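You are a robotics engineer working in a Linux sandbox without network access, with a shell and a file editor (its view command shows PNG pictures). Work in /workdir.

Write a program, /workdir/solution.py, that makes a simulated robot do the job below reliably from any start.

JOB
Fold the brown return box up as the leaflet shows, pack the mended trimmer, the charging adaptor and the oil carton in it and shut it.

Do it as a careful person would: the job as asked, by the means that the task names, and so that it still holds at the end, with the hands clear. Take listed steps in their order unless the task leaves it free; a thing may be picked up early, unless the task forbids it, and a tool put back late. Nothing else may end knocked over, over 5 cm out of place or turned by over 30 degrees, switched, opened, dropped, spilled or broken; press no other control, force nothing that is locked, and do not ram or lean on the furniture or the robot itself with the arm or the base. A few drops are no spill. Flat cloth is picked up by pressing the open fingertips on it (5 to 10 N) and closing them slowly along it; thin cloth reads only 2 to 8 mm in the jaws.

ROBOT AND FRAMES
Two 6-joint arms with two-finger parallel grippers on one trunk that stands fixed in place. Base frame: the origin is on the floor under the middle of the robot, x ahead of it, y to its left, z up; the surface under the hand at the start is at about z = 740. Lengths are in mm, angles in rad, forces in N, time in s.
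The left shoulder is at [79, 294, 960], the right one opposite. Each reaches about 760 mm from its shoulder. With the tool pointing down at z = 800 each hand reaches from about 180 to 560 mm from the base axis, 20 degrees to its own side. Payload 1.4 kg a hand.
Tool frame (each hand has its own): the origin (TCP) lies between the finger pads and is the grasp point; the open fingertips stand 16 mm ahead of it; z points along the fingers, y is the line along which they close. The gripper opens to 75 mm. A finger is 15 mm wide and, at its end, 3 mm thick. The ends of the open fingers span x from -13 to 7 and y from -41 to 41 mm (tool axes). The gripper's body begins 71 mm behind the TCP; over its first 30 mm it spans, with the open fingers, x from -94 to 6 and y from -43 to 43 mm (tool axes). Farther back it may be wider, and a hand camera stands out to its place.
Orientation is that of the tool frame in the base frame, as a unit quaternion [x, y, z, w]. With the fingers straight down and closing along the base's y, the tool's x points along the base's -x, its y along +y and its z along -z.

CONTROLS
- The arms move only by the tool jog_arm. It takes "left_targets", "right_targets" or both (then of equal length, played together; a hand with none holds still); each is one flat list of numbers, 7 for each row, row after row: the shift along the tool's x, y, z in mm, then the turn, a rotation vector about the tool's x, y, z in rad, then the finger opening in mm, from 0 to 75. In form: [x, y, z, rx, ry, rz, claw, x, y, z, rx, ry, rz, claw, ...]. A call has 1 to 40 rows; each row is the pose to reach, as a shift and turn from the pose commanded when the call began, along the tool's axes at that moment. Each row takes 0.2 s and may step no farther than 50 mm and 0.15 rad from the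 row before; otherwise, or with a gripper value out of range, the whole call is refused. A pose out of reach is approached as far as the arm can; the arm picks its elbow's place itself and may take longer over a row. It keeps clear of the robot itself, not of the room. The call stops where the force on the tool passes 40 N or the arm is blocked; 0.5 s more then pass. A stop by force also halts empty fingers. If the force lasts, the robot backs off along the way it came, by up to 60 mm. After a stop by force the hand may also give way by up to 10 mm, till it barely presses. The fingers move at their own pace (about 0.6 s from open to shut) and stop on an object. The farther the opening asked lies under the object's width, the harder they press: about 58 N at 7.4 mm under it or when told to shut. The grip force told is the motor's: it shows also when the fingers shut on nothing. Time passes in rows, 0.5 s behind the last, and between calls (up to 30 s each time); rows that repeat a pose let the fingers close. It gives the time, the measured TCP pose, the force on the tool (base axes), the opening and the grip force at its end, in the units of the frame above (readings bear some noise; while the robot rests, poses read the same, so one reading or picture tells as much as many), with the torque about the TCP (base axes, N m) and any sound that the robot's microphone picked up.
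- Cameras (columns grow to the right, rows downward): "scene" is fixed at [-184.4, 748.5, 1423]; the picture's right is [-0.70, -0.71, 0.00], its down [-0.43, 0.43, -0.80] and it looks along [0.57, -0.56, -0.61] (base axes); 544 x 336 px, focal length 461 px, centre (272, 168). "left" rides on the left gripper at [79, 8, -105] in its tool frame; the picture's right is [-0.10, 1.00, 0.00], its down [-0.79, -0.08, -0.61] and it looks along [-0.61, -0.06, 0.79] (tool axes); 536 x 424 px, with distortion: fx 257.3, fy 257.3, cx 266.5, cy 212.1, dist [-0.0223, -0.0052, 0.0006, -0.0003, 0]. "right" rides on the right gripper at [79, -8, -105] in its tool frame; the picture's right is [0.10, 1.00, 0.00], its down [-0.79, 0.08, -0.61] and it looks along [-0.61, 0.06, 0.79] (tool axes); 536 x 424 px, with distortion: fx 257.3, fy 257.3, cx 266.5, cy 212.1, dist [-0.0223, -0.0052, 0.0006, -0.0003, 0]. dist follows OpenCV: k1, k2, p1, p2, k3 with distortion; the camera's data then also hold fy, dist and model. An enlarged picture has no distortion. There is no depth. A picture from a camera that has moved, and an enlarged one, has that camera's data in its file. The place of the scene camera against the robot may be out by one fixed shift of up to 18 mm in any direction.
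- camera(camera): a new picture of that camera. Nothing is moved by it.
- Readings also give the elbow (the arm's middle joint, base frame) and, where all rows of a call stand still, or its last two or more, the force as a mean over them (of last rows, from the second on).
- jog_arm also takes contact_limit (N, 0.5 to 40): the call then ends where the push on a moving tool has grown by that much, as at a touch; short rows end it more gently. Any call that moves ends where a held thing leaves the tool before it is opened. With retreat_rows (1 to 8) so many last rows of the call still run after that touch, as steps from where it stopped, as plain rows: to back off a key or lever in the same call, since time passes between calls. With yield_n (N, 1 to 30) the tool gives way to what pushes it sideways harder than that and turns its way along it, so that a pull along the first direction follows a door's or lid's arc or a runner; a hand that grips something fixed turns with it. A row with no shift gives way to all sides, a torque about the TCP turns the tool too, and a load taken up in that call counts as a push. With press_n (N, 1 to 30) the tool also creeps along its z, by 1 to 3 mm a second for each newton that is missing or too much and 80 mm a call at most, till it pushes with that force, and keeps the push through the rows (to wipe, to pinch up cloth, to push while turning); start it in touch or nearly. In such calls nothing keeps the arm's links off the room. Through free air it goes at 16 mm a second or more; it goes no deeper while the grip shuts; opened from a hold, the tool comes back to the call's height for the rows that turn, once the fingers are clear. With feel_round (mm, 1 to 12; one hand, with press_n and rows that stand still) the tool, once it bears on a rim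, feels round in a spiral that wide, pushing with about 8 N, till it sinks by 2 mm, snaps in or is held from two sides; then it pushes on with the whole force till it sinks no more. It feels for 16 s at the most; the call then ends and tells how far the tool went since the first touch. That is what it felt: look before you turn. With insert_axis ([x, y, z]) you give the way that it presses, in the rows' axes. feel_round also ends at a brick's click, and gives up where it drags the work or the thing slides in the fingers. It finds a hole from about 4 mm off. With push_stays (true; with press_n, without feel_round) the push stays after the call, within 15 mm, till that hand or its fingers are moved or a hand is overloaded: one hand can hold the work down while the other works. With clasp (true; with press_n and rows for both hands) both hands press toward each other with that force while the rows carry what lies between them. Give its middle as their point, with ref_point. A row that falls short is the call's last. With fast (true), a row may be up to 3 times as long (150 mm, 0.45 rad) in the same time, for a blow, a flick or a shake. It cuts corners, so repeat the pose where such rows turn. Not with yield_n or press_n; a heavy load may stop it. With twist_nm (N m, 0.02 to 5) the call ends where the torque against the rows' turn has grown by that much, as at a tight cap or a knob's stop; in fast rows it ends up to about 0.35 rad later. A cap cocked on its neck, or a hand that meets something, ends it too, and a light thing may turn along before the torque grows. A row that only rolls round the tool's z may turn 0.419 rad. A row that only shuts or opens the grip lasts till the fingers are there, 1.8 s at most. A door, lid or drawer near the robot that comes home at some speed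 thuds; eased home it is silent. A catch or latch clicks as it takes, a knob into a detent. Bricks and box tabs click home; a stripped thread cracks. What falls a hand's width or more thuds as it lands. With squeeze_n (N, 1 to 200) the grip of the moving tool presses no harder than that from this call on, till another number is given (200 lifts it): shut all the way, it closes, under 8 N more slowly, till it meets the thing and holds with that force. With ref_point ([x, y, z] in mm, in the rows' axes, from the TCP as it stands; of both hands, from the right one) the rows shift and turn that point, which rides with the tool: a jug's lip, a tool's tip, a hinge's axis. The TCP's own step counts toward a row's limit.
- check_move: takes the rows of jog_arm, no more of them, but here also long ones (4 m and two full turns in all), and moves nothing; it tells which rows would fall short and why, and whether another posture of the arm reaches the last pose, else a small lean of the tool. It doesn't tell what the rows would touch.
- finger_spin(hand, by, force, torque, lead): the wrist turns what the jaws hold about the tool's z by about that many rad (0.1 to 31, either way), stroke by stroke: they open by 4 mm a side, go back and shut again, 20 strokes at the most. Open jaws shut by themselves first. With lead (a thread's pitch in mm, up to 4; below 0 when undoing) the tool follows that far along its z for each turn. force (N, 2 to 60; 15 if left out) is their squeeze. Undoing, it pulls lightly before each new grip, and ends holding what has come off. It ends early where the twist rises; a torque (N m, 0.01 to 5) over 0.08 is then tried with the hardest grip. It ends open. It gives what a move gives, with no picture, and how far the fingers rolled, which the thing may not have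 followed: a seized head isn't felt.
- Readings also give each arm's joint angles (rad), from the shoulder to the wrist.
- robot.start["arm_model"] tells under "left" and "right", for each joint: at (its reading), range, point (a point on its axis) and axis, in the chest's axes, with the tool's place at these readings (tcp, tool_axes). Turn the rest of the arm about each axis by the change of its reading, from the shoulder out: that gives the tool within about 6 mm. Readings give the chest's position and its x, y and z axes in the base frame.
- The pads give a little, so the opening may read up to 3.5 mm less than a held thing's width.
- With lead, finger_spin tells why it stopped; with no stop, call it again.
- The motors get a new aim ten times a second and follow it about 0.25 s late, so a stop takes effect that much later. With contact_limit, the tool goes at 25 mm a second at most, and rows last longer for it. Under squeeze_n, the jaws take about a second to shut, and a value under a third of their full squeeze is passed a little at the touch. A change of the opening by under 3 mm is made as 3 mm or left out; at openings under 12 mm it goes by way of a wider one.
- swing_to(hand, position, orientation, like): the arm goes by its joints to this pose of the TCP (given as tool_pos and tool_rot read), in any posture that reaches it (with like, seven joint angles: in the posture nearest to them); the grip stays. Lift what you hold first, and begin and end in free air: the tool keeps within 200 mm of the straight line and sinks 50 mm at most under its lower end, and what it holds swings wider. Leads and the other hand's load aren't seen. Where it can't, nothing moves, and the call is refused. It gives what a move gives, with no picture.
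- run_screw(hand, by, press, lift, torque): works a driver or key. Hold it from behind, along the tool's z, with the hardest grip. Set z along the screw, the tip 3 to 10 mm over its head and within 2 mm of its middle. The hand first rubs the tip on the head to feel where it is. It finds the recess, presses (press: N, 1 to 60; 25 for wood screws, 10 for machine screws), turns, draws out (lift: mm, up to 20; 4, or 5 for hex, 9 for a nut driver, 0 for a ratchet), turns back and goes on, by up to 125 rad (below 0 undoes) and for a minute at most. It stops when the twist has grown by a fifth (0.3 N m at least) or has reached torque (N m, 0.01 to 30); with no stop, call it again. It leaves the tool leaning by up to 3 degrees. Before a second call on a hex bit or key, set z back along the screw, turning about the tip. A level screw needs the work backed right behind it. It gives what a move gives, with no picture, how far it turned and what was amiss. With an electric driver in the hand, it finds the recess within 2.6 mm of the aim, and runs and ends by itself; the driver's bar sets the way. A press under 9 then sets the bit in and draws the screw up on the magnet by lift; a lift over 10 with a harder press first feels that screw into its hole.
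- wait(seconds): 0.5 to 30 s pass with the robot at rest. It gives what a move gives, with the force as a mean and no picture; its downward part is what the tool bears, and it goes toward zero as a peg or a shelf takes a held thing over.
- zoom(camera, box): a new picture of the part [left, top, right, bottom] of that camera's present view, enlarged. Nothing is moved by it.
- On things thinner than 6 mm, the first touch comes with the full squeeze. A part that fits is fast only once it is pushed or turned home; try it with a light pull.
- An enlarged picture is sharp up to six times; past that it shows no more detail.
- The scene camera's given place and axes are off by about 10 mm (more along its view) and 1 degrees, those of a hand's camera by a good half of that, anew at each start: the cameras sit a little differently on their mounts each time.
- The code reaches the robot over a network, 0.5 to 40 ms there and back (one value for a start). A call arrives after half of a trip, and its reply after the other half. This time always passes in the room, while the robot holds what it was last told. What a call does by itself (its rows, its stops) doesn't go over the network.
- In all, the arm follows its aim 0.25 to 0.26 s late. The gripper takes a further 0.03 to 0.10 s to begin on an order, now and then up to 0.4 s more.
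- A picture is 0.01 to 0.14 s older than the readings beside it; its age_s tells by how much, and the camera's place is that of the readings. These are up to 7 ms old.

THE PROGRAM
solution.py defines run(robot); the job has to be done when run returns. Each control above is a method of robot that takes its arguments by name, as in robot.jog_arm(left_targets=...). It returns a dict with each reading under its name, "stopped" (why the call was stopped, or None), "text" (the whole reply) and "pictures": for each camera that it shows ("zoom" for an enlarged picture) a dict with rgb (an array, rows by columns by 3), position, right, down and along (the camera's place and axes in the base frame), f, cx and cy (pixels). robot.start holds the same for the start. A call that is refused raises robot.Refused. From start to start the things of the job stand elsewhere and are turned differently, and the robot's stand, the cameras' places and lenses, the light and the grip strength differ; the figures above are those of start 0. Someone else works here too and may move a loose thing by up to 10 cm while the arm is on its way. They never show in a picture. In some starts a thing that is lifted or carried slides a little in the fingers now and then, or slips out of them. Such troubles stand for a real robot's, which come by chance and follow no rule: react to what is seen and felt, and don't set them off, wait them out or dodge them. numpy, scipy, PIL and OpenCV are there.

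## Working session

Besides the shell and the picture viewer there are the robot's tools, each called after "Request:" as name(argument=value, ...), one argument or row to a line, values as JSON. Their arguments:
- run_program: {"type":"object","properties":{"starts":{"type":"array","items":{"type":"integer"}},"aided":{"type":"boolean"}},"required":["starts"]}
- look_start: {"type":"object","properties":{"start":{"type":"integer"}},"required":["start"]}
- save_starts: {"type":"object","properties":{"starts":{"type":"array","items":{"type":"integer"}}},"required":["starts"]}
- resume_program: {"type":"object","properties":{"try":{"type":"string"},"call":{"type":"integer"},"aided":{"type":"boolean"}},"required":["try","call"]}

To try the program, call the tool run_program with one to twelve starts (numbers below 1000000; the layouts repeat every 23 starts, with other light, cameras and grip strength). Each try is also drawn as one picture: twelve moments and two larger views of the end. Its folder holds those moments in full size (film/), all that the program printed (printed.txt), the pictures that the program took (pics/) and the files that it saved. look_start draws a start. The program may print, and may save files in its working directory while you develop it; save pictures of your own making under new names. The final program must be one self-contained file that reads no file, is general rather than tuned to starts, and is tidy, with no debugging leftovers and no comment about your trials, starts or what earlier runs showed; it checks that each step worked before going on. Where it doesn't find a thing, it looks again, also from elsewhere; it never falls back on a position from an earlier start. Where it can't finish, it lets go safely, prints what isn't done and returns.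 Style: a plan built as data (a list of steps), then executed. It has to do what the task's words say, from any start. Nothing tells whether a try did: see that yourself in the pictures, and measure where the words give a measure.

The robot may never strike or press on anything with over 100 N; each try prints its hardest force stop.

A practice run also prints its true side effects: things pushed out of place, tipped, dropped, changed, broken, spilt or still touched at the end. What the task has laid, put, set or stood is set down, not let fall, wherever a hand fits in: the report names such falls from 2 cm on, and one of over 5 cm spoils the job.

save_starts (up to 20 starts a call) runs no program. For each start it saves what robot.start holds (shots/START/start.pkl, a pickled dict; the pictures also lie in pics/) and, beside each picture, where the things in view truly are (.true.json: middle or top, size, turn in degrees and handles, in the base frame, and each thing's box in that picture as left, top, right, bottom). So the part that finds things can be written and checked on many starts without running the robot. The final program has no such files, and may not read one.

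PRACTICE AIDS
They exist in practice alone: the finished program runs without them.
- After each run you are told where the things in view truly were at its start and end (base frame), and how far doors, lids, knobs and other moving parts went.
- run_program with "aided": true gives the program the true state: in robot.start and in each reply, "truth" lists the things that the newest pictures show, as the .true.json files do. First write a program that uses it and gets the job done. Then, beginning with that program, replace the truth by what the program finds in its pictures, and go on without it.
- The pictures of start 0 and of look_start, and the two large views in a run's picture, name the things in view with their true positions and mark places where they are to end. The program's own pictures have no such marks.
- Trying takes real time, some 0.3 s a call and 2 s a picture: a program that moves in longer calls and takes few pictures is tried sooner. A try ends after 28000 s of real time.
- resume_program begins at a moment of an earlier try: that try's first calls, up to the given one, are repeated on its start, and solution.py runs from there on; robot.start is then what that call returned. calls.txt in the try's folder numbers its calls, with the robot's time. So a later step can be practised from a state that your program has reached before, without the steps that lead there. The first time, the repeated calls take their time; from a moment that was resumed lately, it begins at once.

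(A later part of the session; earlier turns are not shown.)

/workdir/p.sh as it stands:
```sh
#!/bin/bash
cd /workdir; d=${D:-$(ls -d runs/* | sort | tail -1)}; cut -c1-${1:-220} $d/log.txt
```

```bash
cd /workdir; cat dev/kin.py dev/rig.py dev/rig2.py
```

```text
import numpy as np
from scipy.spatial.transform import Rotation as Rot
def unit(v):
    v=np.asarray(v,float); return v/np.linalg.norm(v)
def pose(p,R):
    T=np.eye(4);T[:3,:3]=R;T[:3,3]=p;return T
def rv(v): return Rot.from_rotvec(v).as_matrix()
def rz(d): return rv([0,0,np.radians(d)])
def ry(d): return rv([0,np.radians(d),0])
def rx(d): return rv([np.radians(d),0,0])
def inv(T):
    return pose(-T[:3,:3].T@T[:3,3],T[:3,:3].T)
DOWN=np.diag([-1.,1,-1])
UP=np.array([0,0,1.])
BASE={'left':np.array([60.,300,960]),'right':np.array([60.,-300,960])}
LO=np.array([-2.58,-1.536,0.035,-1.536,0.035,-2.059]);HI=np.array([2.58,2.059,3.054,1.536,3.107,2.059])
def ik(h,T):
    """returns q (yaw ccw, shoulder, elbow, pitch, yaw5, roll), stretch margin mm, points"""
    R=T[:3,:3]; W=T[:3,3]+R@[-44,0,-166.3]-BASE[h]
    a=np.arctan2(W[1],W[0]); er=np.array([np.cos(a),np.sin(a),0]); n=np.array([-er[1],er[0],0])
    z=R[:,2]; zp=z-n*(z@n); l4=unit(zp)
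    P=W-74*l4; r=P@er-20; hgt=P[2]; d=np.hypot(r,hgt)
    L1,L2=264.,252.3
    c=np.clip((L1*L1+d*d-L2*L2)/(2*L1*d),-1,1)
    up=np.arctan2(hgt,r)+np.arccos(c)
    E=np.array([L1*np.cos(up),L1*np.sin(up)])
    fa=np.arctan2(hgt-E[1],r-E[0])-0.2402
    p4=np.arctan2(l4[2],l4@er)
    if p4>np.pi/2: p4-=2*np.pi
    q2=np.pi/2-up; q3=up-fa; q4=fa-p4
    q5=np.pi/2+np.arcsin(np.clip(z@n,-1,1))
    ax5=np.cross(l4,n)*-1
    x0=ax5*np.sign(ax5@np.cross(n,l4))
    q6=np.arctan2(np.cross(x0,R[:,0])@z,x0@R[:,0])
    pts=dict(E=BASE[h]+er*(20+E[0])+UP*E[1],P=BASE[h]+P,W=BASE[h]+W,ax5=x0)
    return np.array([a,q2,q3,q4,q5,q6]),L1+L2-d,pts
def margin(h,T):
    q,m,_=ik(h,T)
    return min(np.degrees(np.min(np.minimum(q-LO,HI-q)[[0,1,3,4,5]])),m)
CAPS=[((2,3),[0,2,12,-8,10,-50,3]),((2,3),[-2,28,-55,-99,19,-52,3]),((0,1),[-98,59,-74,5,62,-74,3]),((0,),[-46,0,-100,-43,0,-186,30]),((0,),[99,0,-129,-20,0,-118,4]),
((4,),[-4,0,-14,74,0,4,30]),((4,),[-18,-7,-39,70,0,-25,31]),((5,),[-4,-4,9,-2,6,10,44]),((5,),[-25,0,0,-35,7,-240,31]),((6,),[5,0,0,0,0,-264,47])]
def capsules(h,T,w):
    q,m,p=ik(h,T); n=np.array([-np.sin(q[0]),np.cos(q[0]),0])
    l4=unit(p['W']-p['P']); F4=pose(p['W'],np.c_[-p['ax5'],n,l4])
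    f=unit(p['P']-p['E']); F3=pose(p['P'],np.c_[np.cross(n,f),n,f])
    S=BASE[h]+20*np.array([n[1],-n[0],0]); u=unit(p['E']-S); F2=pose(p['E'],np.c_[np.cross(n,u),n,u])
    Ts=T.copy();Ts[:3,1]*=-1
    Fa=T.copy();Fa[:3,3]+=T[:3,1]*w/2; Fb=Ts.copy();Fb[:3,3]+=Ts[:3,1]*w/2
    F=[T,Ts,Fa,Fb,F4,F3,F2]
    return np.array([np.r_[F[f][:3,:3]@c[:3]+F[f][:3,3],F[f][:3,:3]@c[3:6]+F[f][:3,3],c[6]] for fs,c in CAPS for f in fs])
def segd(p,q,r,s):
    d1=q-p;d2=s-r;w=p-r;a=(d1*d1).sum(-1)+1e-9;e=(d2*d2).sum(-1)+1e-9;f=(d2*w).sum(-1);c=(d1*w).sum(-1);b=(d1*d2).sum(-1)
    t=np.clip((b*f-c*e)/(a*e-b*b+1e-6),0,1);u=np.clip((b*t+f)/e,0,1);t=np.clip((b*u-c)/a,0,1)
    return np.linalg.norm(w+d1*t[...,None]-d2*u[...,None],axis=-1)
def gap(Tl,wl,Tr,wr):
    a=capsules('left',Tl,wl)[:,None];b=capsules('right',Tr,wr)[None]
    return (segd(a[...,:3],a[...,3:6],b[...,:3],b[...,3:6])-a[...,6]-b[...,6]).min()
def bodygap(h,T,w):
    c=capsules(h,T,w)[:-2]; t=np.linspace(0,1,6)[:,None,None]; p=c[:,:3]*(1-t)+c[:,3:6]*t
    d=np.stack([p[...,0]-163,np.maximum(p[...,2]-888,780-p[...,2]),np.abs(p[...,1])-434],-1)
    d=np.linalg.norm(np.maximum(d,0),axis=-1)+np.minimum(d.max(-1),0)
    d2=np.sqrt((p[...,0]-60)**2+(np.abs(p[...,1])-300)**2+np.maximum(p[...,2]-980,0)**2)-61
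    return (np.minimum(d,d2)-c[:,6]).min()
def joint_axes(h,T):
    """a point on, and the direction of, each joint's axis for the tool at T"""
    q,_,p=ik(h,T); n=np.array([-np.sin(q[0]),np.cos(q[0]),0]); S=BASE[h]+20*np.array([n[1],-n[0],0])
    return np.array([BASE[h],S,p['E'],p['P'],p['W'],p['W']]),np.array([UP,n,n,n,p['ax5'],T[:3,2]])
def bend(h,T,dq):
    """the tool's pose when the joints stand dq (degrees) off their readings"""
    pts,axes=joint_axes(h,T)
    for c,a,d in list(zip(pts,axes,dq))[::-1]:
        R=rv(a*np.radians(d)); T=pose(c-R@c,R)@T
    return T
def gravity_load(h,T):
    pts,axes=joint_axes(h,T); S,E,Pw=pts[1:4]
    masses=[(1,1.5,(S+E)/2),(2,1.,(E+Pw)/2),(3,.45,(Pw+pts[4])/2),(4,.4,pts[4]),(5,.8,T[:3,:3]@[-35,0,-95]+T[:3,3])]
    return np.array([sum(m*np.cross(c-pts[j],-UP)@axes[j] for k,m,c in masses if k>=j)/100 for j in range(6)])
STIFFNESS=np.array([80.,80,80,10,10,10])
def loaded(h,T,F,point=(0,0,16)):
    """the command at which the soft arm stands at T and pushes with F"""
    pts,axes=joint_axes(h,T); p=T[:3,:3]@point+T[:3,3]
    return bend(h,T,np.degrees((np.cross(p-pts,F)*axes).sum(1)/1000/STIFFNESS))
_LOG=open('log.txt','w',buffering=1)
_print=print
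def print(*a): _print(*a,file=_LOG)
from PIL import Image
import threading,os,_thread
def watchdog(sec):
    def bark(): print('WATCHDOG'); _thread.interrupt_main()
    for t in (threading.Timer(sec,bark),threading.Timer(sec+20,lambda:os._exit(1))): t.daemon=True; t.start()
np.set_printoptions(precision=1,suppress=True,linewidth=200)
def frame(z,y):
    z=unit(z); y=unit(np.asarray(y,float)-z*(z@y)); return np.c_[np.cross(y,z),y,z]
def at(p,R,off=(0,0,16)): return pose(np.asarray(p,float)-R@np.asarray(off,float),R)
def shift(T,d): T=T.copy();T[:3,3]+=d;return T
class Rig:
    def __init__(s,robot,limit=600):
        watchdog(limit); s.robot=robot; s.r=robot.start
        s.cmd={h:s.meas(h) for h in('left','right')}
        s.w={h:min(75,s.r[h+'_width']) for h in('left','right')}
        s.n=0; s.quiet=False
    def meas(s,h): return pose(s.r[h+'_tool_pos'],Rot.from_quat(s.r[h+'_tool_rot']).as_matrix())
    def go(s,left=None,right=None,lw=None,rw=None,step=40,astep=0.14,hold=0,**kw):
        tg={'left':left,'right':right};ww={'left':lw,'right':rw}
        hs=[h for h in tg if tg[h] is not None or ww[h] is not None]
        for h in hs:
            if tg[h] is None: tg[h]=s.cmd[h]
            if not isinstance(tg[h],list): tg[h]=[tg[h]]
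            if ww[h] is not None: s.w[h]=ww[h]
        K=max(len(tg[h]) for h in hs)
        rows={h:[] for h in hs}
        for k in range(K):
            n=1;D={}
            for h in hs:
                A=s.cmd[h] if k==0 else tg[h][min(k-1,len(tg[h])-1)]
                d=inv(A)@tg[h][min(k,len(tg[h])-1)]
                D[h]=(A,d[:3,3],Rot.from_matrix(d[:3,:3]).as_rotvec())
                n=max(n,int(np.ceil(np.linalg.norm(D[h][1])/step-1e-6)),int(np.ceil(np.linalg.norm(D[h][2])/astep-1e-6)))
            for h in hs:
                A,t,r=D[h]; rows[h]+=[A@pose(t*i/n,rv(r*i/n)) for i in range(1,n+1)]
        for h in hs:
            rows[h]+=[rows[h][-1]]*hold
            m=min(margin(h,T) for T in rows[h])
            if m<-0.5 and 'NOCHECK' not in globals(): raise RuntimeError(f'margin {h} {m} {np.degrees(ik(h,rows[h][-1])[0])}')
        N=len(rows[hs[0]])
        for i in range(0,N,40):
            a={}
            for h in hs:
                a[h+'_targets']=[]
                for T in rows[h][i:i+40]:
                    d=inv(s.cmd[h])@T
                    a[h+'_targets']+=[float(x) for x in np.r_[d[:3,3],Rot.from_matrix(d[:3,:3]).as_rotvec(),s.w[h]]]
            s.r=s.robot.jog_arm(**a,**kw); s.n+=1
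            for h in hs: s.cmd[h]=rows[h][i:i+40][-1]
            bad=[l for l in s.r['text'].split('\n') if 'out of reach' in l or 'ound' in l]
            if not s.quiet:
              for h in hs:
                m=s.meas(h)
                print(s.n,h[0],'cmd',s.cmd[h][:3,3],'err',m[:3,3]-s.cmd[h][:3,3],np.degrees(Rot.from_matrix(m[:3,:3]@s.cmd[h][:3,:3].T).as_rotvec()),'F',np.array(s.r[h+'_contact_force']),'w',s.r[h+'_width'],s.r['stopped'] or '',*bad)
            if s.r['stopped'] or any('reach' in l for l in bad):
                for h in hs: s.cmd[h]=s.meas(h)
                if bad and any('reach' in l for l in bad): raise RuntimeError(str(bad))
                break
        return s.r
    def cam(s,c):
        s.n+=1; r=s.robot.camera(camera=c); s.tr(r); return r
    def tr(s,r):
        if 'truth' in r:
            t=r['truth']; t=t['things'] if isinstance(t,dict) else t
            s.T={x['name'].replace('brown return box','').strip():x for x in t}
            b=s.T.get('')
            print(s.n,'  box',b and (b['centre'],b['yaw'],b['tilt']),{''.join(w[0] for w in k.split())+('' if ' ' in k else 'id'):x['now'] for k,x in s.T.items() if 'now' in x and abs(x['now'])>0.6})
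    def zoom(s,c,b):
        s.n+=1; r=s.robot.zoom(camera=c,box=b); return r
    def box(s):
        s.cam('scene'); b=s.T['']; return pose([b['centre'][0],b['centre'][1],740],rz(b['yaw']))
def P(B,u,v,z=0): return B[:3,:3]@[u,v,z]+B[:3,3]
def zat(g,c,X,half=50):
    p=g.robot.start['pictures']['scene'] if c=='scene' else g.cam(c)['pictures'][c]
    d=np.asarray(X)-p['position']; z=d@p['along']; x=p['f']*(d@p['right'])/z+p['cx']; y=p['f']*(d@p['down'])/z+p['cy']
    H,W=p['rgb'].shape[:2]; hh=half*H/W
    x=np.clip(x,half,W-half);y=np.clip(y,hh,H-hh)
    r=g.zoom(c,[int(x-half),int(y-hh),int(x+half),int(y+hh)]); g.tr(r); return r
import pickle
SHORT={'left side':'near','right side':'far','left front ear':'near front ear','right front ear':'far front ear','left back ear':'near back ear','right back ear':'far back ear',
       'front wall':'front','wall top':'top','inner wall':'inner','back wall':'back','lid':'lid','lid flap':'flap','left lid wing':'near wing','right lid wing':'far wing'}
def abbr(k): return ''.join(w[0] for w in k.split()) if ' ' in k else k
class Rig2(Rig):
    def __init__(s,robot,limit=600):
        Rig.__init__(s,robot,limit); s.K=Tracker(); s.M=dict(MOUNT); s.cast={}; s.ang={}; s.cal={}; s.tb=None; s.rec=[]; s.tip={h:[0,0,16] for h in HANDS}
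    def tr(s,r):
        if 'truth' not in r: return
        t=r['truth']; t=t['things'] if isinstance(t,dict) else t
        s.T={x['name'].replace('brown return box','').strip():x for x in t}
        seen={SHORT.get(k,k):x['now'] for k,x in s.T.items() if 'now' in x}; s.ang.update(seen)
        b=s.T.get('')
        if b: s.tb=b
        print(s.n,'t%.1f'%s.r['time'],'  box',b and (b['centre'],b['yaw'],b['tilt']),' '.join(f'{abbr(k)}={a}' for k,a in seen.items() if abs(a)>.6))
    def true(s,h): return s.K.true(h,s.meas(h))
    def inbox(s,h): return inv(s.K.box())@s.true(h)
    def mask(s,h,view):
        hulls=[xf(inv(s.M[h]),c) for c in hand_hulls(s.r[h+'_width'])]; m=hull_mask(view,hulls,5)
        o=OTHER[h]; T=inv(s.true(h)@s.M[h]); To=s.true(o)
        hulls=[xf(T@To,c) for c in hand_hulls(s.r[o+'_width'])]
        cube=np.array([(x,y,z) for x in(-1,1) for y in (-1,1) for z in (-1,1)])*.8
        for c in capsules(o,To,s.r[o+'_width'])[6:]: hulls.append(xf(T,np.r_[c[:3]+cube*c[6],c[3:6]+cube*c[6]]))
        return m|hull_mask(view,hulls,10)
    def look(s,h,free=None,find=False,save=False):
        r=s.cam(h); view=View(r['pictures'][h],s.cast.get(h)); s.cast.setdefault(h,view.cast)
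        if h not in s.cal and s.r[h+'_width']>70:
            M,q,x=fit_mount(view,MOUNT[h],75)
            if q>.85: s.M[h]=M; s.cal[h]=1
        mask=s.mask(h,view)
        if find: s.K.set_box(find_blank(view,s.true(h)@s.M[h],mask)[0],25,4)
        C,J,S=s.K.predict(h,s.meas(h),s.M[h]); sd=np.sqrt(np.diag(S))
        R=np.clip(2*np.sqrt(np.trace(S[:3,:3])),6,30)
        C2,a,info=fit_box(view,C,s.ang,mask,free,radii=[x for x in (30,22,16,10,6,3,2.5) if x<=R*1.3],S=S)
        ok=info['good']>max(15,.45*info['seen'])
        if ok: s.K.update(J,S,info['x'][:6],info['cov'][:6,:6])
        T=s.inbox(h)
        print('   look',h[0],'ok' if ok else 'BAD',info['good'],info['seen'],'step',info['x'],'box',s.K.x[:3],'tip',xf(T,s.tip[h]),'z',T[:3,2].round(2).tolist())
        if save: Image.fromarray(draw(view,C2,a,mask,info,1)).save(f'fit{s.n:03d}.png')
        return ok
    def B(s,h,T):
        if T is None: return None
        if isinstance(T,list): return [s.B(h,t) for t in T]
        if isinstance(T,tuple): return loaded(h,s.B(h,T[0]),s.K.box()[:3,:3]@T[1],*T[2:])
        return s.K.read(h,s.K.box()@T)
    def gob(s,left=None,right=None,**kw):
        q=s.quiet; s.quiet=True; r=s.go(s.B('left',left),s.B('right',right),**kw); s.quiet=q
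        for h,T in (('left',left),('right',right)):
            if (T is not None or h[0]+'w' in kw) and not q:
                m=s.inbox(h); c=inv(s.K.box())@s.K.true(h,s.cmd[h])
                s.rec.append((h,s.cmd[h],s.meas(h),r[h+'_contact_force'],r[h+'_torque'])); pickle.dump(s.rec,open('rec.pkl','wb'))
                print(s.n,h[0],'tip',xf(m,s.tip[h]),'lag',m[:3,3]-c[:3,3],'F',s.K.box()[:3,:3].T@r[h+'_contact_force'],'w',r[h+'_width'],r['stopped'] or '',*[l for l in r['text'].split('\n') if 'ound' in l or 'lick' in l or 'hud' in l])
        return r
    def begin(s):
        B=s.box(); s.K.set_box(B,3,1)
        s.go(left=pose(P(B,-20,90,170),rz(-20)@DOWN),right=pose(P(B,-30,-190,170),rx(15)@rz(35)@DOWN),lw=75,rw=75,hold=1)
        s.look('left'); s.look('right'); print('cal',s.cal)
def draw(view,C,angles,mask=None,info=None,sc=2):
    im=np.clip(view.rgb*130/np.percentile(view.lum,85),0,255).astype(np.uint8); im=cv2.resize(im,None,fx=sc,fy=sc,interpolation=cv2.INTER_CUBIC)
    if mask is not None:
        cs,_=cv2.findContours(cv2.resize(mask,None,fx=sc,fy=sc),cv2.RETR_LIST,cv2.CHAIN_APPROX_NONE); cv2.drawContours(im,cs,-1,(80,80,255),1)
    X,T=edge_points(angles,np.zeros(len(EDGES))); side=np.sign(((C[:3,3]-X)*T[:,:3,2]).sum(1)); X,_=edge_points(angles,side)
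    c=xf(inv(C),X); vis=(c[:,2]>20)&~hits(panel_poses(angles),C[:3,3],X,EDGES[:,0]); p=view.project(c[vis])
    for a in p[view.within(p,0)]: cv2.circle(im,tuple(np.round((a+.5)*sc-.5).astype(int)),1,(0,255,255),-1)
    if info and 'pts' in info:
        for a,w,r in zip(*info['pts']):
            if w<=0 or abs(r)>1.2: cv2.circle(im,tuple(np.round((a+.5)*sc-.5).astype(int)),1,(255,0,0),-1)
    return im
EU,EV=np.array([1.,0,0]),np.array([0,1.,0])
```

```bash
cd /workdir; cat dev/see.py dev/track.py
```

```text
import cv2
TABLE=740.
CARD=2.6
def mirror(half): return list(half)+[(-u,v) for u,v in reversed(half)]
G=dict(su=153.,e0=104.,e1=151.5,ef=141.7,eb=140.,ech=9.5,ecv=20.,fw=101.5,iw0=98.,iw1=96.,iv=193.,tab=2.5,t0=40.,t1=72.,s0=38.,s1=74.,sv0=82.3,sv1=78.,bw=101.5,lw=97.5,
       w0=145.,wa=109.,wav=150.,wb=120.,wbv=160.,wc=131.,wcv=175.,w1=138.5,w1v=191.,w2v=277.,w3v=294.,f0=92.,f1=81.,fv=344.,sh=83.2)
G.update({'e0': 105.6, 'e1': 151.1, 'ef': 142.9, 'eb': 141.6, 'ech': 9.9, 'ecv': 20.2, 'fw': 102.1, 'iw0': 99.1, 'iw1': 96.4, 'iv': 193.2, 'tab': 2.9, 't0': 39.8, 't1': 71.7, 's0': 38.0, 's1': 74.1, 'sv0': 82.5, 'sv1': 77.0, 'bw': 101.5, 'lw': 98.2, 'w0': 144.0, 'wa': 110.6, 'wav': 149.1, 'wb': 121.0, 'wbv': 159.0, 'wc': 131.3, 'wcv': 174.5, 'w1': 140.0, 'w1v': 191.8, 'w2v': 277.5, 'w3v': 294.2, 'f0': 92.2, 'f1': 80.4, 'fv': 343.3, 'sh': 83.2})
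def make_panels(G):
    g=type('g',(),G); X,Y=np.array([1.,0,0]),np.array([0,1.,0])
    P={'base':(None,None,None,mirror([(101.5,-86.7),(101.5,86.7)]))}
    P['front']=('base',(0,-86.7),-X,mirror([(g.fw,-137.7),(g.fw,-86.7)]))
    P['top']=('front',(0,-137.7),-X,mirror([(g.iw0,-144.4),(g.iw0,-137.7)]))
    P['inner']=('top',(0,-144.4),-X,mirror([(g.t0,-g.iv),(g.t0+1,-g.iv-g.tab),(g.t1-1,-g.iv-g.tab),(g.t1,-g.iv),(g.iw1,-g.iv),(g.iw0,-144.4)]))
    P['back']=('base',(0,86.7),X,mirror([(g.bw,86.7),(g.bw,137.6)]))
    P['lid']=('back',(0,137.6),X,mirror([(g.lw,137.6),(g.lw,301)]))
    P['flap']=('lid',(0,301),X,mirror([(g.f0,301),(g.f1,g.fv)]))
    for n,s in (('near',-1),('far',1)):
        def m(pts): return [(s*u,v) for u,v in pts][::s]
        P[n]=('base',(s*101.5,0),-s*Y,m([(101.5,-g.sh),(g.su,-g.sh),(g.su,g.sh),(101.5,g.sh)]))
        P[n+' front ear']=(n,(0,-83.2),-X,m([(g.e0,-g.ef),(g.e1-g.ech,-g.ef),(g.e1,-g.ef+g.ecv),(g.e1,-83.2),(g.e0,-83.2)]))
        P[n+' back ear']=(n,(0,83.2),X,m([(g.e0,83.2),(g.e1,83.2),(g.e1,g.eb-g.ecv),(g.e1-g.ech,g.eb),(g.e0,g.eb)]))
        P[n+' wing']=('lid',(s*97.5,0),-s*Y,m([(g.lw,g.w0),(g.wa,g.wav),(g.wb,g.wbv),(g.wc,g.wcv),(g.w1,g.w1v),(g.w1,g.w2v),(g.lw,g.w3v)]))
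    holes=[[(a,-g.sv0),(a,-g.sv1),(b,-g.sv1),(b,-g.sv0)] for a,b in ((g.s0,g.s1),(-g.s1,-g.s0))]
    return P,holes
PANELS,SLOTS=make_panels(G)
def inside(poly,q):
    poly=np.asarray(poly,float); a,b=poly[None],np.roll(poly,-1,0)[None]; q=q[:,None]
    cross=(a[...,1]>q[...,1])!=(b[...,1]>q[...,1])
    x=a[...,0]+(q[...,1]-a[...,1])*(b[...,0]-a[...,0])/np.where(cross,b[...,1]-a[...,1],1)
    return (cross&(q[...,0]<x)).sum(1)%2==1
def outline(panels,slots,counts=None,pitch=5.):
    out=[];cs=[]
    for name,poly in [(n,p[3]) for n,p in panels.items()]+[('base',s) for s in slots]:
        poly=np.array(poly,float)
        for a,b in zip(poly,np.roll(poly,-1,0)):
            L=np.linalg.norm(b-a); t=(b-a)/L; n=np.array([t[1],-t[0]])
            if counts is None:
                k=int((L-2)/pitch+0.5); s=(1+(L-2)*(np.arange(k)+.5)/max(k,1))/L; p=a+(b-a)*s[:,None]
                if k:
                    cut=~np.any([inside(o[3],p+n*.6) for nn,o in panels.items() if nn!=name],0); s=s[cut]
                cs.append(s)
            else: s=counts[len(cs)]; cs.append(s)
            out+=[(list(panels).index(name),*(a+(b-a)*x),*n) for x in s]
    return np.array(out),cs
EDGES,_COUNTS=outline(PANELS,SLOTS)
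def panel_poses(angles):
    T={}
    for n,(parent,pivot,axis,_) in PANELS.items():
        if parent is None: T[n]=pose([0,0,CARD/2],np.eye(3)); continue
        R=rv(axis*np.radians(angles.get(n,0.))); c=np.array([*pivot,0.])
        T[n]=T[parent]@pose(c-R@c,R)
    return T
def xf(T,p): return np.asarray(p,float)@T[:3,:3].T+T[:3,3]
def nudge(x): return pose(x[:3],rv(np.radians(x[3:6])))
MOUNT={h:pose([79,8*s,-105],np.array([[-.097*s,.9953,0],[-.787,-.0767*s,-.6121],[-.6093,-.0594*s,.7908]]).T) for h,s in (('left',1),('right',-1))}
for _h in MOUNT:
    _u,_s,_v=np.linalg.svd(MOUNT[_h][:3,:3]); MOUNT[_h][:3,:3]=_u@_v
class View:
    def __init__(s,pic,cast=None):
        s.rgb=np.asarray(pic['rgb'],np.float32); s.h,s.w=s.rgb.shape[:2]
        s.f=np.array([pic['f'],pic.get('fy',pic['f'])]); s.c=np.array([pic['cx'],pic['cy']])-.5
        s.dist=np.array(pic.get('dist',np.zeros(5)),float)
        u,_,v=np.linalg.svd(np.c_[pic['right'],pic['down'],pic['along']]); s.told=pose(pic['position'],u@v)
        s.cast=s.find_cast(cast)
        s.bal=s.rgb/np.exp([s.cast[0],0,s.cast[1]]).astype(np.float32)
        s.brown=s.bal@np.float32([1,-.3,-.7]); s.lum=s.rgb.mean(-1)
    def find_cast(s,known):
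        im=cv2.GaussianBlur(s.rgb,(0,0),1.5)[::2,::2]; im=im[(im.mean(-1)>35)&(im.max(-1)<250)]+1
        ea,eb=np.arange(-.4,.7,.01),np.arange(-.7,.2,.01)
        H=np.histogram2d(np.log(im[:,0]/im[:,1]),np.log(im[:,2]/im[:,1]),bins=[ea,eb])[0]; H=cv2.GaussianBlur(H,(0,0),2)
        S=np.sqrt(H)+np.sqrt(np.roll(H,(-33,12),(0,1)))
        c,r=(np.array([-.08,-.25]),.16) if known is None else (known,.05)
        A,B=np.meshgrid(ea[:-1]+.005,eb[:-1]+.005,indexing='ij'); S[np.hypot(A-c[0],B-c[1])>r]=-1
        i=np.unravel_index(S.argmax(),S.shape); return np.array([A[i],B[i]])
    def project(s,c):
        z=np.maximum(c[...,2:],1e-3); q=c[...,:2]/z; x,y=q[...,0],q[...,1]
        k1,k2,p1,p2,k3=s.dist; r2=np.minimum(x*x+y*y,3); k=1+r2*(k1+r2*(k2+r2*k3))
        return np.stack([x*k+2*p1*x*y+p2*(r2+2*x*x),y*k+p1*(r2+2*y*y)+2*p2*x*y],-1)*s.f+s.c
    def rays(s,px):
        px=np.asarray(px,float); q=(px-s.c)/s.f; one=np.ones(q.shape[:-1]+(1,))
        for _ in range(4): q=q-(s.project(np.concatenate([q,one],-1))-px)/s.f
        return np.concatenate([q,one],-1)
    def within(s,px,m=3): return (px[...,0]>m)&(px[...,0]<s.w-1-m)&(px[...,1]>m)&(px[...,1]<s.h-1-m)
    def profile(s,img,p,n,R):
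        t=np.c_[-n[:,1],n[:,0]]; d=np.arange(-R-4,R+4.1,.5); out=0
        for k in (-2,-1,0,1,2):
            q=((p+t*k*1.2)[:,None]+n[:,None]*d[None,:,None]).astype(np.float32)
            out=out+cv2.remap(img,q[...,0],q[...,1],cv2.INTER_LINEAR,borderMode=cv2.BORDER_REPLICATE)/5
        return out
    def find_edges(s,img,p,n,R,either=None,floor=4.,least=.1):
        """offset along n at which img drops, and the drop's strength"""
        pr=s.profile(img,p,n,R); k=np.arange(-8,9)*.5; ker=(-k*np.exp(-k*k/2/1.1**2)); ker/=ker[ker>0].sum()
        step=cv2.filter2D(pr,-1,ker[None].astype(np.float32))[:,8:-8]
        level=cv2.dilate(np.abs(pr),np.ones((1,13),np.uint8))[:,8:-8]
        sc=step/(level+floor)
        if either is not None: sc=np.where(either[:,None],np.abs(sc),sc)
        d=np.arange(-R,R+.1,.5); i=(sc*np.exp(-d*d/2/(R*1.1)**2)).argmax(1); ok=(i>0)&(i<len(d)-1); r=np.arange(len(i)); i=np.clip(i,1,len(d)-2)
        st=np.abs(step)
        for _ in range(2): i=np.clip(i+np.argmax([st[r,i-1],st[r,i],st[r,i+1]],0)-1,1,len(d)-2)
        a,b,c=st[r,i-1],st[r,i],st[r,i+1]
        off=d[i]+.5*np.clip((a-c)/np.minimum(2*(a-2*b+c),-1e-6),-.5,.5)
        return off,np.where(ok&(sc[r,i]>least),sc[r,i],0)
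def solve(fun,x,x0,sigma,weights,scale,rounds=3):
    """robust Gauss-Newton with a Gaussian prior; returns x, residuals, covariance"""
    prior=np.diag(1/sigma**2) if sigma.ndim==1 else np.linalg.inv(sigma)
    for _ in range(rounds):
        r=fun(x); J=np.stack([(fun(x+e)-r)/.02 for e in np.eye(len(x))*.02],1)
        w=weights/(1+(r/scale)**2)**2
        H=J.T@(J*w[:,None])+prior
        x=x-np.linalg.solve(H,J.T@(w*r)+prior@(x-x0))
    return x,fun(x),np.linalg.inv(H)
FINGER=np.array([(7,0,16),(-4,0,16),(7,3,16),(-4,3,16),(7,7.5,-12),(-28,7.5,-16),(-28,0,-16),(7,0,-66),(9,26,-66),(-58,0,-48),(-58,26,-50),(-58,0,-66)],float)
BODY=np.array([(x,y,z) for x in (-94,9) for y in (-52,52) for z in (-50 if x<0 else -64,-101)],float)
def hand_hulls(w):
    return [FINGER*[1,s,1]+[0,s*w/2,0] for s in (-1,1)]+[BODY]
def hull_mask(view,hulls,grow):
    m=np.zeros((view.h,view.w),np.uint8)
    for c in hulls:
        c=c[c[:,2]>5]
        if len(c)>2: cv2.fillConvexPoly(m,cv2.convexHull(np.clip(view.project(c),-3000,3000).astype(np.int32)),1)
    return cv2.dilate(m,cv2.getStructuringElement(cv2.MORPH_ELLIPSE,(2*grow+1,2*grow+1)))
def hits(T,eye,X,skip,beyond=False):
    """which sight lines from eye to the points X meet a panel before (or beyond) them"""
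    out=np.zeros(len(X),bool)
    for i,(n,Tp) in enumerate(T.items()):
        Ti=inv(Tp); e=xf(Ti,eye); p=xf(Ti,X); dz=e[2]-p[:,2]; s=e[2]/np.where(np.abs(dz)<1e-6,1e-6,dz)
        L=np.linalg.norm(p-e,axis=1)
        m=((s-1)*L>-4 if beyond else ((1-s)*L>1.5)&(s>0))&(skip!=i)
        if m.any(): out[m]|=inside(PANELS[n][3],(e+(p[m]-e)*s[m,None])[:,:2])
    return out
def edge_points(angles,side,E=None):
    E=EDGES if E is None else E
    T=np.array(list(panel_poses(angles).values()))[E[:,0].astype(int)]
    X=np.einsum('nij,nj->ni',T[:,:3,:3],np.c_[E[:,1:3],side*CARD/2])+T[:,:3,3]
    return X,T
def match_edges(view,C,angles,mask,R,E=None):
    """C: the camera in the box frame. Returns the edge samples in view, their side, image normals, found places, weights."""
    E=EDGES if E is None else E
    X,T=edge_points(angles,np.zeros(len(E)),E); eye=C[:3,3]; Ci=inv(C)
    side=np.sign(((eye-X)*T[:,:3,2]).sum(1)); X=X+T[:,:3,2]*(side*CARD/2)[:,None]
    N=np.einsum('nij,nj->ni',T[:,:3,:2],E[:,3:5]); c=xf(Ci,X); p=view.project(c)
    t=view.project(xf(Ci,X+np.cross(T[:,:3,2],N)))-p; n=np.c_[t[:,1],-t[:,0]]; ln=np.linalg.norm(n,axis=1); n/=ln[:,None]+1e-9
    out=((view.project(xf(Ci,X+N))-p)*n).sum(1); n*=np.where(out<0,-1,1)[:,None]
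    ok=(c[:,2]>25)&view.within(p,4)&(np.abs(out)>.12*view.f[0]/np.linalg.norm(c,axis=1))&(ln>.1)
    for k in (-.6,0,.6):
        q=np.clip(np.round(p+n*k*R),0,[view.w-1,view.h-1]).astype(int); ok&=mask[q[:,1],q[:,0]]==0
    I=np.flatnonzero(ok); P=panel_poses(angles); own=E[I,0]
    I=I[~(hits(P,eye,X[I],own)|hits(P,eye,X[I]-N[I]*2.5,own))]
    if not len(I): return I,side[I],n[I],p[I],np.zeros(0)
    on_card=hits(P,eye,X[I]+N[I]*1.5,E[I,0],beyond=True)
    cut_seen=(unit_rows(eye-X[I])*N[I]).sum(1)>.25
    off,sc=view.find_edges(view.brown,p[I],n[I],R,either=on_card&~cut_seen)
    w=np.minimum(sc/.35,1)*np.where(on_card&~cut_seen,.5,1)*np.minimum(ln[I]*5/4,1)
    return I,side[I],n[I],p[I]+n[I]*off[:,None],w
def unit_rows(v): return v/np.linalg.norm(v,axis=-1,keepdims=True)
def find_blank(view,C,mask):
    """coarse place of the flat blank from a camera at C (base frame): pose and score"""
    cell=5.; x,y=np.meshgrid(np.arange(-50,1000,cell),np.arange(-500,900,cell),indexing='ij')
    c=xf(inv(C),np.stack([x,y,x*0+TABLE+CARD],-1)); p=view.project(c); q=p.astype(np.float32)
    ratio=cv2.GaussianBlur(view.brown,(0,0),1.2)/(cv2.GaussianBlur(view.bal[...,1],(0,0),1.2)+4)
    ev=np.where(ratio>.27,1.,np.where(view.lum>30,-1.,-.5)).astype(np.float32)*(mask==0)
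    ev=cv2.remap(ev,q[...,0],q[...,1],cv2.INTER_LINEAR)*(view.within(p)&(c[...,2]>50)&(np.hypot(c[...,0],c[...,1])<1.6*c[...,2]))
    best=(-1e9,None)
    for yaw in np.arange(-45,76,3.):
        t=np.zeros((161,161),np.uint8)
        for P in PANELS.values(): cv2.fillPoly(t,[np.round(((np.array(P[3])@rz(yaw)[:2,:2].T)[:,::-1]/cell+80)*8).astype(np.int32)],1,shift=3)
        t=t+.999*(cv2.dilate(t,np.ones((7,7),np.uint8))-t)*-1.
        S=cv2.filter2D(ev.astype(np.float32),-1,t.astype(np.float32),borderType=cv2.BORDER_CONSTANT); i=np.unravel_index(S.argmax(),S.shape)
        if S[i]>best[0]: best=(S[i],pose([x[i],y[i],TABLE],rz(yaw)))
    return best[1],best[0]*cell*cell/1.3e5
def fit_box(view,C,angles,mask,free=None,shift=15.,turn=3.,radii=(16,10,6,3,2.5),S=None):
    """refines the camera's pose C in the box frame and the free fold angles {name: sigma}"""
    free=free or {}; names=list(free); x0=np.r_[np.zeros(6),[angles.get(n,0.) for n in names]]; x=x0.copy()
    sigma=np.diag(np.r_[[shift]*3,[turn]*3,[free[n] for n in names]]**2.)
    if S is not None: sigma[:6,:6]=S
    def state(x): return C@nudge(x),{**angles,**dict(zip(names,x[6:]))}
    cov=sigma; good=0; I=[]
    for R in radii:
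        I,side,n,q,w=match_edges(view,*state(x),mask,R)
        if len(I)<8: return C,angles,dict(good=0,seen=len(I),cov=sigma,rms=9.,x=x0)
        def fun(x):
            Cx,a=state(x); return ((view.project(xf(inv(Cx),edge_points(a,side,EDGES[I])[0]))-q)*n).sum(1)
        x,r,cov=solve(fun,x,x0,sigma,w/(R/4+.5)**2,R*.5)
        good=(w>0)&(np.abs(r)<1.2)
    return (*state(x),dict(x=x,good=int(good.sum()),seen=len(I),cov=cov,rms=float(np.sqrt(np.mean(r[good]**2))) if good.any() else 9.,pts=(q,w,r)))
TIP_LINES=[((6.5,2.3,14.5),(6.5,6.2,-8),9),((6.5,7.4,-12.5),(6.5,13.2,-26),4),((6.5,.3,15.9),(6.5,1.9,15.9),3),((4.5,-.3,16.3),(-3.5,-.3,16.3),4),((-6,-.3,14.6),(-16,-.3,3),5)]
def tip_samples(w):
    X,D,S=[],[],[]
    for s in (-1,1):
        for a,b,n in TIP_LINES:
            a,b=[np.array(p)*[1,s,1]+[0,s*(w/2+.7),0] for p in (a,b)]
            X+=list(a+(b-a)*np.linspace(0,1,n)[:,None]); D+=[unit(b-a)]*n; S+=[s]*n
    return np.array(X),np.array(D),np.array(S)
def fit_mount(view,M,w):
    """the camera's pose in the tool frame from the outline of the open fingertips"""
    X,D,S=tip_samples(w); light=cv2.GaussianBlur(view.lum,(0,0),.6)
    def outline(M):
        Mi=inv(M); p=view.project(xf(Mi,X)); t=unit_rows(view.project(xf(Mi,X+D))-p); n=np.c_[t[:,1],-t[:,0]]
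        core=view.project(xf(Mi,np.c_[S*0+2,S*(w/2+3),S*0-8]))
        return p,n*np.sign(((p-core)*n).sum(1))[:,None]
    L=np.log(cv2.GaussianBlur(view.lum,(0,0),1.)+8); gx,gy=cv2.Sobel(L,-1,1,0)/8,cv2.Sobel(L,-1,0,1)/8
    p,n=outline(M); d=np.arange(-45,46); found=[]
    for s in (-1,1):
        q=np.round(p[S==s]).astype(int); iy,ix=q[:,1,None,None]+d[:,None],q[:,0,None,None]+d
        found.append(np.clip(gx[iy,ix]*n[S==s,0,None,None]+gy[iy,ix]*n[S==s,1,None,None],-.08,.08).mean(0))
    reach=np.ones((13,31),np.uint8); a,b=found
    i=np.unravel_index((a+cv2.dilate(b.astype(np.float32),reach)).argmax(),a.shape)
    j=np.unravel_index((b-9*((np.abs(d-d[i[0]])[:,None]>6)|(np.abs(d-d[i[1]])>15))).argmax(),b.shape)
    q=p+np.where(S[:,None]<0,[d[i[1]],d[i[0]]],[d[j[1]],d[j[0]]]); x0=np.zeros(6); x=x0; sigma=np.array([6,6,6,.4,.4,.8]); wt=np.ones(len(p))
    def fun(x): return ((view.project(xf(inv(M@nudge(x)),X))-q)*n).sum(1)
    x,r,_=solve(fun,x,x0,sigma,wt*4,100)
    for R in (3,2,1.5):
        p,n=outline(M@nudge(x)); off,sc=view.find_edges(light,p,-n,R); q=p-n*off[:,None]
        x,r,_=solve(fun,x,x0,sigma,(sc>0)*6.,R*.5)
    good=(sc>0)&(np.abs(r)<.8)
    return M@nudge(x),min(good[S<0].mean(),good[S>0].mean()),x
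HANDS=('left','right')
OTHER={'left':'right','right':'left'}
def twist(T): return np.r_[T[:3,3],np.degrees(Rot.from_matrix(T[:3,:3]).as_rotvec())]
class Tracker:
    """Kalman filter over the box's place and each arm's error (joint offsets, shift, local rest)."""
    LOCAL=np.array([1.5,1.5,1.2,.5,.5,.35])
    ARM=np.r_[.7,1,1,3,2,3,6,6,5,LOCAL]
    AT={'left':3,'right':18}
    def __init__(s):
        s.x=np.zeros(33); s.P=np.diag(np.r_[30,30,5,s.ARM,s.ARM]**2); s.last={}; s._ref={}
    def box(s,x=None):
        x=s.x if x is None else x; return pose([x[0],x[1],TABLE],rz(x[2]))
    def set_box(s,B,mm,deg):
        s.x[:3]=B[0,3],B[1,3],np.degrees(np.arctan2(B[1,0],B[0,0])); s.P[:3]=0; s.P[:,:3]=0; s.loosen(mm,deg)
    def loosen(s,mm,deg): s.P[:3,:3]+=np.diag([mm,mm,deg])**2
    def true(s,h,T,x=None):
        a=(s.x if x is None else x)[s.AT[h]:][:15]; key=(h,a[:6].tobytes())
        if key not in s._ref:
            ref=pose([380,100 if h=='left' else -100,790],DOWN); s._ref[key]=bend(h,ref,a[:6])[:3,3]-ref[:3,3]
        T=bend(h,T,a[:6])
        return pose(T[:3,3]-s._ref[key]+a[6:9]+a[9:12],rv(np.radians(a[12:15]))@T[:3,:3])
    def read(s,h,want):
        T=want
        for _ in range(3):
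            t=s.true(h,T); T=pose(T[:3,3]+want[:3,3]-t[:3,3],want[:3,:3]@t[:3,:3].T@T[:3,:3])
        return T
    def travel(s,h,T):
        if h in s.last:
            d=twist(inv(s.last[h])@T); k=np.exp(-np.hypot(np.hypot(np.linalg.norm(d[:3])/250,np.linalg.norm(d[3:])/70),.08))
            i=slice(s.AT[h]+9,s.AT[h]+15); s.x[i]*=k; s.P[i]*=k; s.P[:,i]*=k; s.P[i,i]+=np.diag(s.LOCAL**2*(1-k*k))
        s.last[h]=T
    def predict(s,h,T,M):
        s.travel(h,T)
        def cam(x): return inv(s.box(x))@s.true(h,T,x)@M
        C=cam(s.x); J=np.zeros((6,33))
        for i in (0,1,2,*range(s.AT[h],s.AT[h]+15)): J[:,i]=twist(inv(C)@cam(s.x+np.eye(33)[i]*.05))/.05
        return C,J,J@s.P@J.T
    def update(s,J,S,step,cov):
        K=s.P@J.T@np.linalg.inv(S); s.x=s.x+K@step; s.P=s.P-K@(S-cov)@K.T; s._ref={}
```

Request:
run_program(
  starts=[3],
  aided=true,
)

```text
start 3: the program ran to its end; ended at 121 s after 109 calls; force stops 0; side effects: none; picture: runs/023_start3/film.png
truly, at the start (base frame, mm): brown return box middle [354.0, 88.0, 741.0], turned -1.0 degrees; mended trimmer middle [530.0, -230.0, 752.0], turned 141.0 degrees; brown return box inside top [354.0, 90.0, 743.0], turned -1.0 degrees; charging adaptor middle [224.0, -325.0, 752.0], turned -150.0 degrees; oil carton middle [383.0, -392.0, 752.0], turned -143.0 degrees; brown return box left front ear middle [224.0, -21.0, 741.0], turned to -0.0 degrees (shut 90.0, open 0.0); brown return box left side middle [227.0, 91.0, 741.0], turned to 0.0 degrees (shut 90.0, open 0.0); brown return box front wall middle [351.0, -24.0, 741.0], turned to -0.0 degrees (shut 90.0, open 0.0); brown return box wall top middle [351.0, -53.0, 741.0], turned to -0.0 degrees (shut 90.0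, open 0.0); brown return box inner wall middle [350.0, -81.0, 741.0], turned to -0.0 degrees (shut 90.0, open 0.0); brown return box left back ear middle [230.0, 203.0, 741.0], turned to 0.0 degrees (shut 90.0, open 0.0); brown return box back wall middle [357.0, 200.0, 741.0], turned to -0.0 degrees (shut 90.0, open 0.0); brown return box right front ear middle [478.0, -28.0, 741.0], turned to -0.0 degrees (shut 90.0, open 0.0); brown return box right side middle [481.0, 85.0, 741.0], turned to 0.0 degrees (shut 90.0, open 0.0); brown return box right back ear middle [484.0, 196.0, 741.0], turned to 0.0 degrees (shut 90.0, open 0.0); brown return box left lid wing middle [243.0, 314.0, 741.0], turned to 0.0 degrees (shut 90.0, open 0.0)
truly, at the end (base frame, mm): brown return box middle [357.0, 87.0, 741.0], turned -1.0 degrees; mended trimmer middle [530.0, -230.0, 752.0], turned 141.0 degrees; brown return box inside top [357.0, 88.0, 743.0], turned -1.0 degrees; charging adaptor middle [224.0, -325.0, 752.0], turned -150.0 degrees; oil carton middle [383.0, -392.0, 752.0], turned -143.0 degrees; brown return box right side middle [484.0, 85.0, 742.0], turned to 0.1 degrees (shut 90.0, open 0.0); brown return box right back ear middle [485.0, 196.0, 742.0], turned to 0.1 degrees (shut 90.0, open 0.0); brown return box right front ear middle [482.0, -28.0, 742.0], turned to 0.2 degrees (shut 90.0, open 0.0); leaflet middle [660.0, 167.0, 873.0], turned -96.0 degrees; brown return box inner wall middle [354.0, -83.0, 742.0], turned to 0.0 degrees (shut 90.0, open 0.0); brown return box back wall middle [358.0, 199.0, 742.0], turned to 0.0 degrees (shut 90.0, open 0.0); brown return box wall top middle [354.0, -55.0, 742.0], turned to 0.0 degrees (shut 90.0, open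 0.0); brown return box front wall middle [355.0, -26.0, 742.0], turned to 0.1 degrees (shut 90.0, open 0.0); brown return box left front ear middle [228.0, -24.0, 742.0], turned to 0.2 degrees (shut 90.0, open 0.0); brown return box right lid wing middle [477.0, 307.0, 742.0], turned to 0.0 degrees (shut 90.0, open 0.0); brown return box lid middle [360.0, 306.0, 742.0], turned to -0.0 degrees (shut 90.0, open 0.0)
truly, parts that move: brown return box left front ear turns from 90 (shut) to 0 (open) degrees: -0 at the start, -0 to 0.2 on the way, 0.2 at the end; brown return box left side turns from 90 (shut) to 0 (open) degrees: 0 at the start, 0 to 0 on the way, 0 at the end; brown return box front wall turns from 90 (shut) to 0 (open) degrees: -0 at the start, -0 to 0.3 on the way, 0.1 at the end; brown return box wall top turns from 90 (shut) to 0 (open) degrees: -0 at the start, -0 to -0 on the way, 0 at the end; brown return box inner wall turns from 90 (shut) to 0 (open) degrees: -0 at the start, -0 to -0 on the way, 0 at the end; brown return box left back ear turns from 90 (shut) to 0 (open) degrees: 0 at the start, 0 to 0 on the way, 0 at the end; brown return box back wall turns from 90 (shut) to 0 (open) degrees: -0 at the start, -0 to 0.1 on the way, 0 at the end; brown return box right front ear turns from 90 (shut) to 0 (open) degrees: -0 at the start, -0 to 0.2 on the way, 0.2 at the end
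```

```bash
cd /workdir; ./p.sh 150
```

```text
1 t0.0   box ([354.0, 88.0, 741.0], -1.0, 0) 
2 l cmd [335.6 178.3 910. ] err [-1.  -0.3 -0.9] [0.2 0.1 0.3] F [ 0.9 -0.2  0.9] w 74.9 
2 r cmd [ 320.7 -101.4  910. ] err [-0.1 -0.7 -0.7] [-0.2 -0.6 -0.1] F [0.7 0.2 0.3] w 74.9 
3 t2.0   box ([354.0, 88.0, 741.0], -1.0, 0) 
   look l ok 231 237 step [ 2.9 -1.1 -0.7 -0.1 -1.7 -0.2] box [354.4  88.1  -1. ] tip [-22.5  88.9 153.1] z [-0.01, -0.02, -1.0]
4 t2.0   box ([354.0, 88.0, 741.0], -1.0, 0) 
   look r ok 336 361 step [-1.5  3.4  0.9  1.  -0.4 -1.5] box [354.1  88.2  -1.1] tip [ -27.8 -187.8  153.5] z [0.01, 0.23, -0.97]
cal {'left': 1, 'right': 1}
6 t4.8   box ([354.0, 88.0, 741.0], -1.0, 0) 
   look l ok 164 180 step [ 2.1 -2.9 -1.6  0.  -0.3 -0.3] box [353.1  86.2  -1.4] tip [125.7  32.8  60. ] z [-0.03, -0.0, -1.0]
8 t6.1   box ([354.0, 88.0, 741.0], -1.0, 0) 
   look l ok 92 118 step [ 0.2  0.6 -0.6  0.1  0.1 -0. ] box [353.1  86.2  -1.4] tip [125.8  30.5  14.3] z [-0.02, -0.0, -1.0]
11 t10.9   box ([355.0, 88.0, 741.0], -1.0, 0) 
      inner [86.8 30.4  1.9] outer [152.2  30.4  -0.1] M 0.52 grip 10.2 w 65.4 
13 t12.8   box ([355.0, 88.0, 741.0], -1.0, 0) far=12.8
      inner [87.4 30.   1.8] outer [150.3  30.1  10.5] M 0.61 grip 9.8 w 63.5 
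15 t14.6   box ([357.0, 88.0, 741.0], -1.0, 0) 
      inner [89.6 30.2  2.2] outer [129.7  30.4  12.4] M 0.26 grip 0.0 w 41.4 
FREE
19 t18.5   box ([357.0, 87.0, 742.0], -1.0, 0) 
21 t19.5   box ([357.0, 87.0, 742.0], -1.0, 0) 
   look l ok 158 177 step [-3.   1.2  0.9  0.1 -0.1  0.4] box [356.6  86.2  -1. ] tip [129.9  28.7  60.8] z [-0.02, 0.0, -1.0]
23 t20.7   box ([357.0, 87.0, 742.0], -1.0, 0) 
   look l ok 91 122 step [-0.5 -0.4  0.1 -0.  -0.1  0. ] box [356.7  86.1  -1. ] tip [134.   27.4  13.1] z [-0.02, -0.0, -1.0]
26 t25.5   box ([358.0, 87.0, 741.0], -1.0, 0) 
      inner [95.8 27.8  1.6] outer [152.   28.1  -0.6] M 0.4 grip 10.8 w 56.2 
28 t27.1   box ([358.0, 87.0, 741.0], -1.0, 0) far=13.1
      inner [96.4 26.3  1.9] outer [149.2  26.5  10.7] M 0.58 grip 7.2 w 53.6 
30 t28.5   box ([357.0, 87.0, 741.0], -1.0, 0) 
      inner [98.5 26.3  2. ] outer [144.6  26.5  18.6] M 0.26 grip 0.0 w 49.0 
32 t29.9   box ([357.0, 87.0, 741.0], -1.0, 0) 
      inner [97.7 26.6  1.9] outer [136.5  26.7  23.8] M 0.18 grip 0.1 w 44.5 
34 t31.3   box ([358.0, 87.0, 741.0], -1.0, 0) 
      inner [97.  26.4  1.5] outer [128.4  26.8  27.4] M 0.06 grip 0.0 w 40.7 
FREE
38 t36.0   box ([356.0, 87.0, 741.0], -2.0, 0) 
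40 t37.0   box ([356.0, 87.0, 741.0], -2.0, 0) 
   look l ok 154 178 step [ 1.3 -0.4 -0.4  0.1  0.1 -0.2] box [355.1  86.1  -1.2] tip [135.2  30.5  59.4] z [-0.05, -0.0, -1.0]
42 t38.2   box ([356.0, 87.0, 741.0], -2.0, 0) 
   look l ok 93 128 step [ 0.6 -0.8 -0.6 -0.   0.1 -0.1] box [354.7  85.8  -1.3] tip [133.2  29.9  14.4] z [-0.05, -0.0, -1.0]
45 t42.4   box ([357.0, 87.0, 741.0], -1.0, 0) 
      inner [98.5 30.   1.8] outer [153.5  30.5  -0.3] M 0.34 grip 9.7 w 55.1 
47 t44.0   box ([357.0, 87.0, 741.0], -1.0, 0) far=1.6
      inner [97.4 28.2  1.6] outer [152.1  28.3   0.6] M 0.38 grip 9.1 w 54.7 
49 t45.6   box ([357.0, 87.0, 741.0], -1.0, 0) far=3.2
      inner [97.5 28.   1.4] outer [151.5  28.2   1.8] M 0.4 grip 10.5 w 54.0 
51 t47.2   box ([357.0, 87.0, 741.0], -1.0, 0) far=7.2
      inner [96.4 28.1  1.6] outer [150.3  28.1   5.4] M 0.37 grip 9.2 w 54.0 
FREE
55 t51.0   box ([354.0, 87.0, 741.0], -2.0, 0) 
57 t52.0   box ([354.0, 87.0, 741.0], -2.0, 0) 
   look l ok 159 177 step [ 1.3  0.6  0.3 -0.   0.   0.2] box [353.5  86.3  -1.2] tip [135.1  28.6  59.8] z [-0.04, -0.0, -1.0]
59 t53.3   box ([354.0, 87.0, 741.0], -2.0, 0) 
   look l ok 87 118 step [ 0.1  0.5 -0.5  0.1 -0.  -0.1] box [353.5  86.2  -1.2] tip [133.8  30.1  11.5] z [-0.05, 0.01, -1.0]
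62 t58.6   box ([356.0, 86.0, 741.0], -1.0, 0) 
      inner [97.3 26.3  2.1] outer [130.7  26.1   2.1] M 0.27 grip 0.9 w 33.4 
64 t60.4   box ([357.0, 86.0, 741.0], -1.0, 0) 
      inner [103.2  27.    1.9] outer [116.9  27.    1.9] M 0.02 grip 5.2 w 13.7 
65 t60.4   box ([357.0, 86.0, 741.0], -1.0, 0) 
      inner [103.2  27.    1.9] outer [116.9  27.    1.9] M 0.02 grip 5.2 w 13.7 
FREE
69 t79.4   box ([356.0, 87.0, 741.0], -1.0, 0) 
71 t80.5   box ([356.0, 87.0, 741.0], -1.0, 0) 
   look l ok 155 178 step [-1.8  0.3  0.7 -0.1 -0.   0.2] box [355.6  86.4  -1. ] tip [131.   27.   59.8] z [-0.04, -0.0, -1.0]
73 t81.8   box ([356.0, 87.0, 741.0], -1.0, 0) 
   look l ok 91 121 step [-0.2  0.1 -0.7  0.1 -0.1  0. ] box [355.8  86.   -1. ] tip [131.2  30.2  14. ] z [-0.05, 0.0, -1.0]
76 t86.9   box ([358.0, 86.0, 741.0], -1.0, 0) 
      inner [97.4 27.   2.6] outer [132.7  26.8   2.6] M 0.16 grip 0.0 w 35.3 
78 t88.9   box ([359.0, 86.0, 741.0], -1.0, 0) 
      inner [100.1  29.    2.4] outer [110.1  29.    4.8] M 0.12 grip 0.1 w 10.3 
FREE
82 t92.6   box ([358.0, 86.0, 741.0], -1.0, 0) 
84 t93.5   box ([358.0, 86.0, 741.0], -1.0, 0) 
   look l ok 149 178 step [-1.2  0.4  0.4  0.1 -0.1  0.2] box [357.5  85.6  -0.8] tip [133.4  29.4  59.9] z [-0.04, 0.0, -1.0]
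86 t94.8   box ([358.0, 86.0, 741.0], -1.0, 0) 
   look l ok 91 119 step [ 0.4  0.1 -0.5  0.   0.  -0. ] box [357.2  85.5  -0.8] tip [134.4  28.9  11. ] z [-0.05, 0.01, -1.0]
89 t99.9   box ([361.0, 86.0, 741.0], -1.0, 0) 
      inner [98.2 25.2  2.7] outer [134.7  25.    2.8] M 0.24 grip 0.0 w 36.5 
91 t103.1   box ([363.0, 85.0, 741.0], -1.0, 0) 
      inner [100.8  26.2   2.6] outer [108.8  26.2   6.1] M -0.23 grip 0.1 w 8.7 
FREE
95 t106.8   box ([360.0, 86.0, 741.0], -1.0, 0) 
97 t107.8   box ([360.0, 86.0, 741.0], -1.0, 0) 
   look l ok 148 177 step [-2.1 -0.7  0.1  0.  -0.1  0.1] box [359.3  84.6  -0.7] tip [131.5  29.   57.5] z [-0.05, 0.0, -1.0]
99 t109.0   box ([360.0, 86.0, 741.0], -1.0, 0) 
   look l ok 90 119 step [-0.1  0.2  0.1 -0.  -0.1  0. ] box [359.5  84.7  -0.7] tip [131.5  29.1  10.8] z [-0.05, 0.0, -1.0]
102 t114.1   box ([361.0, 86.0, 741.0], -1.0, 0) 
      inner [95.9 26.2  2.4] outer [134.3  26.1   2.7] M 0.19 grip 0.1 w 38.4 
104 t117.0   box ([363.0, 85.0, 741.0], -1.0, 0) 
      inner [97.7 28.6  2.4] outer [104.5  28.5   6.7] M 0.03 grip 0.1 w 8.0 
FREE
108 t121.1   box ([357.0, 87.0, 741.0], -1.0, 0) 
```

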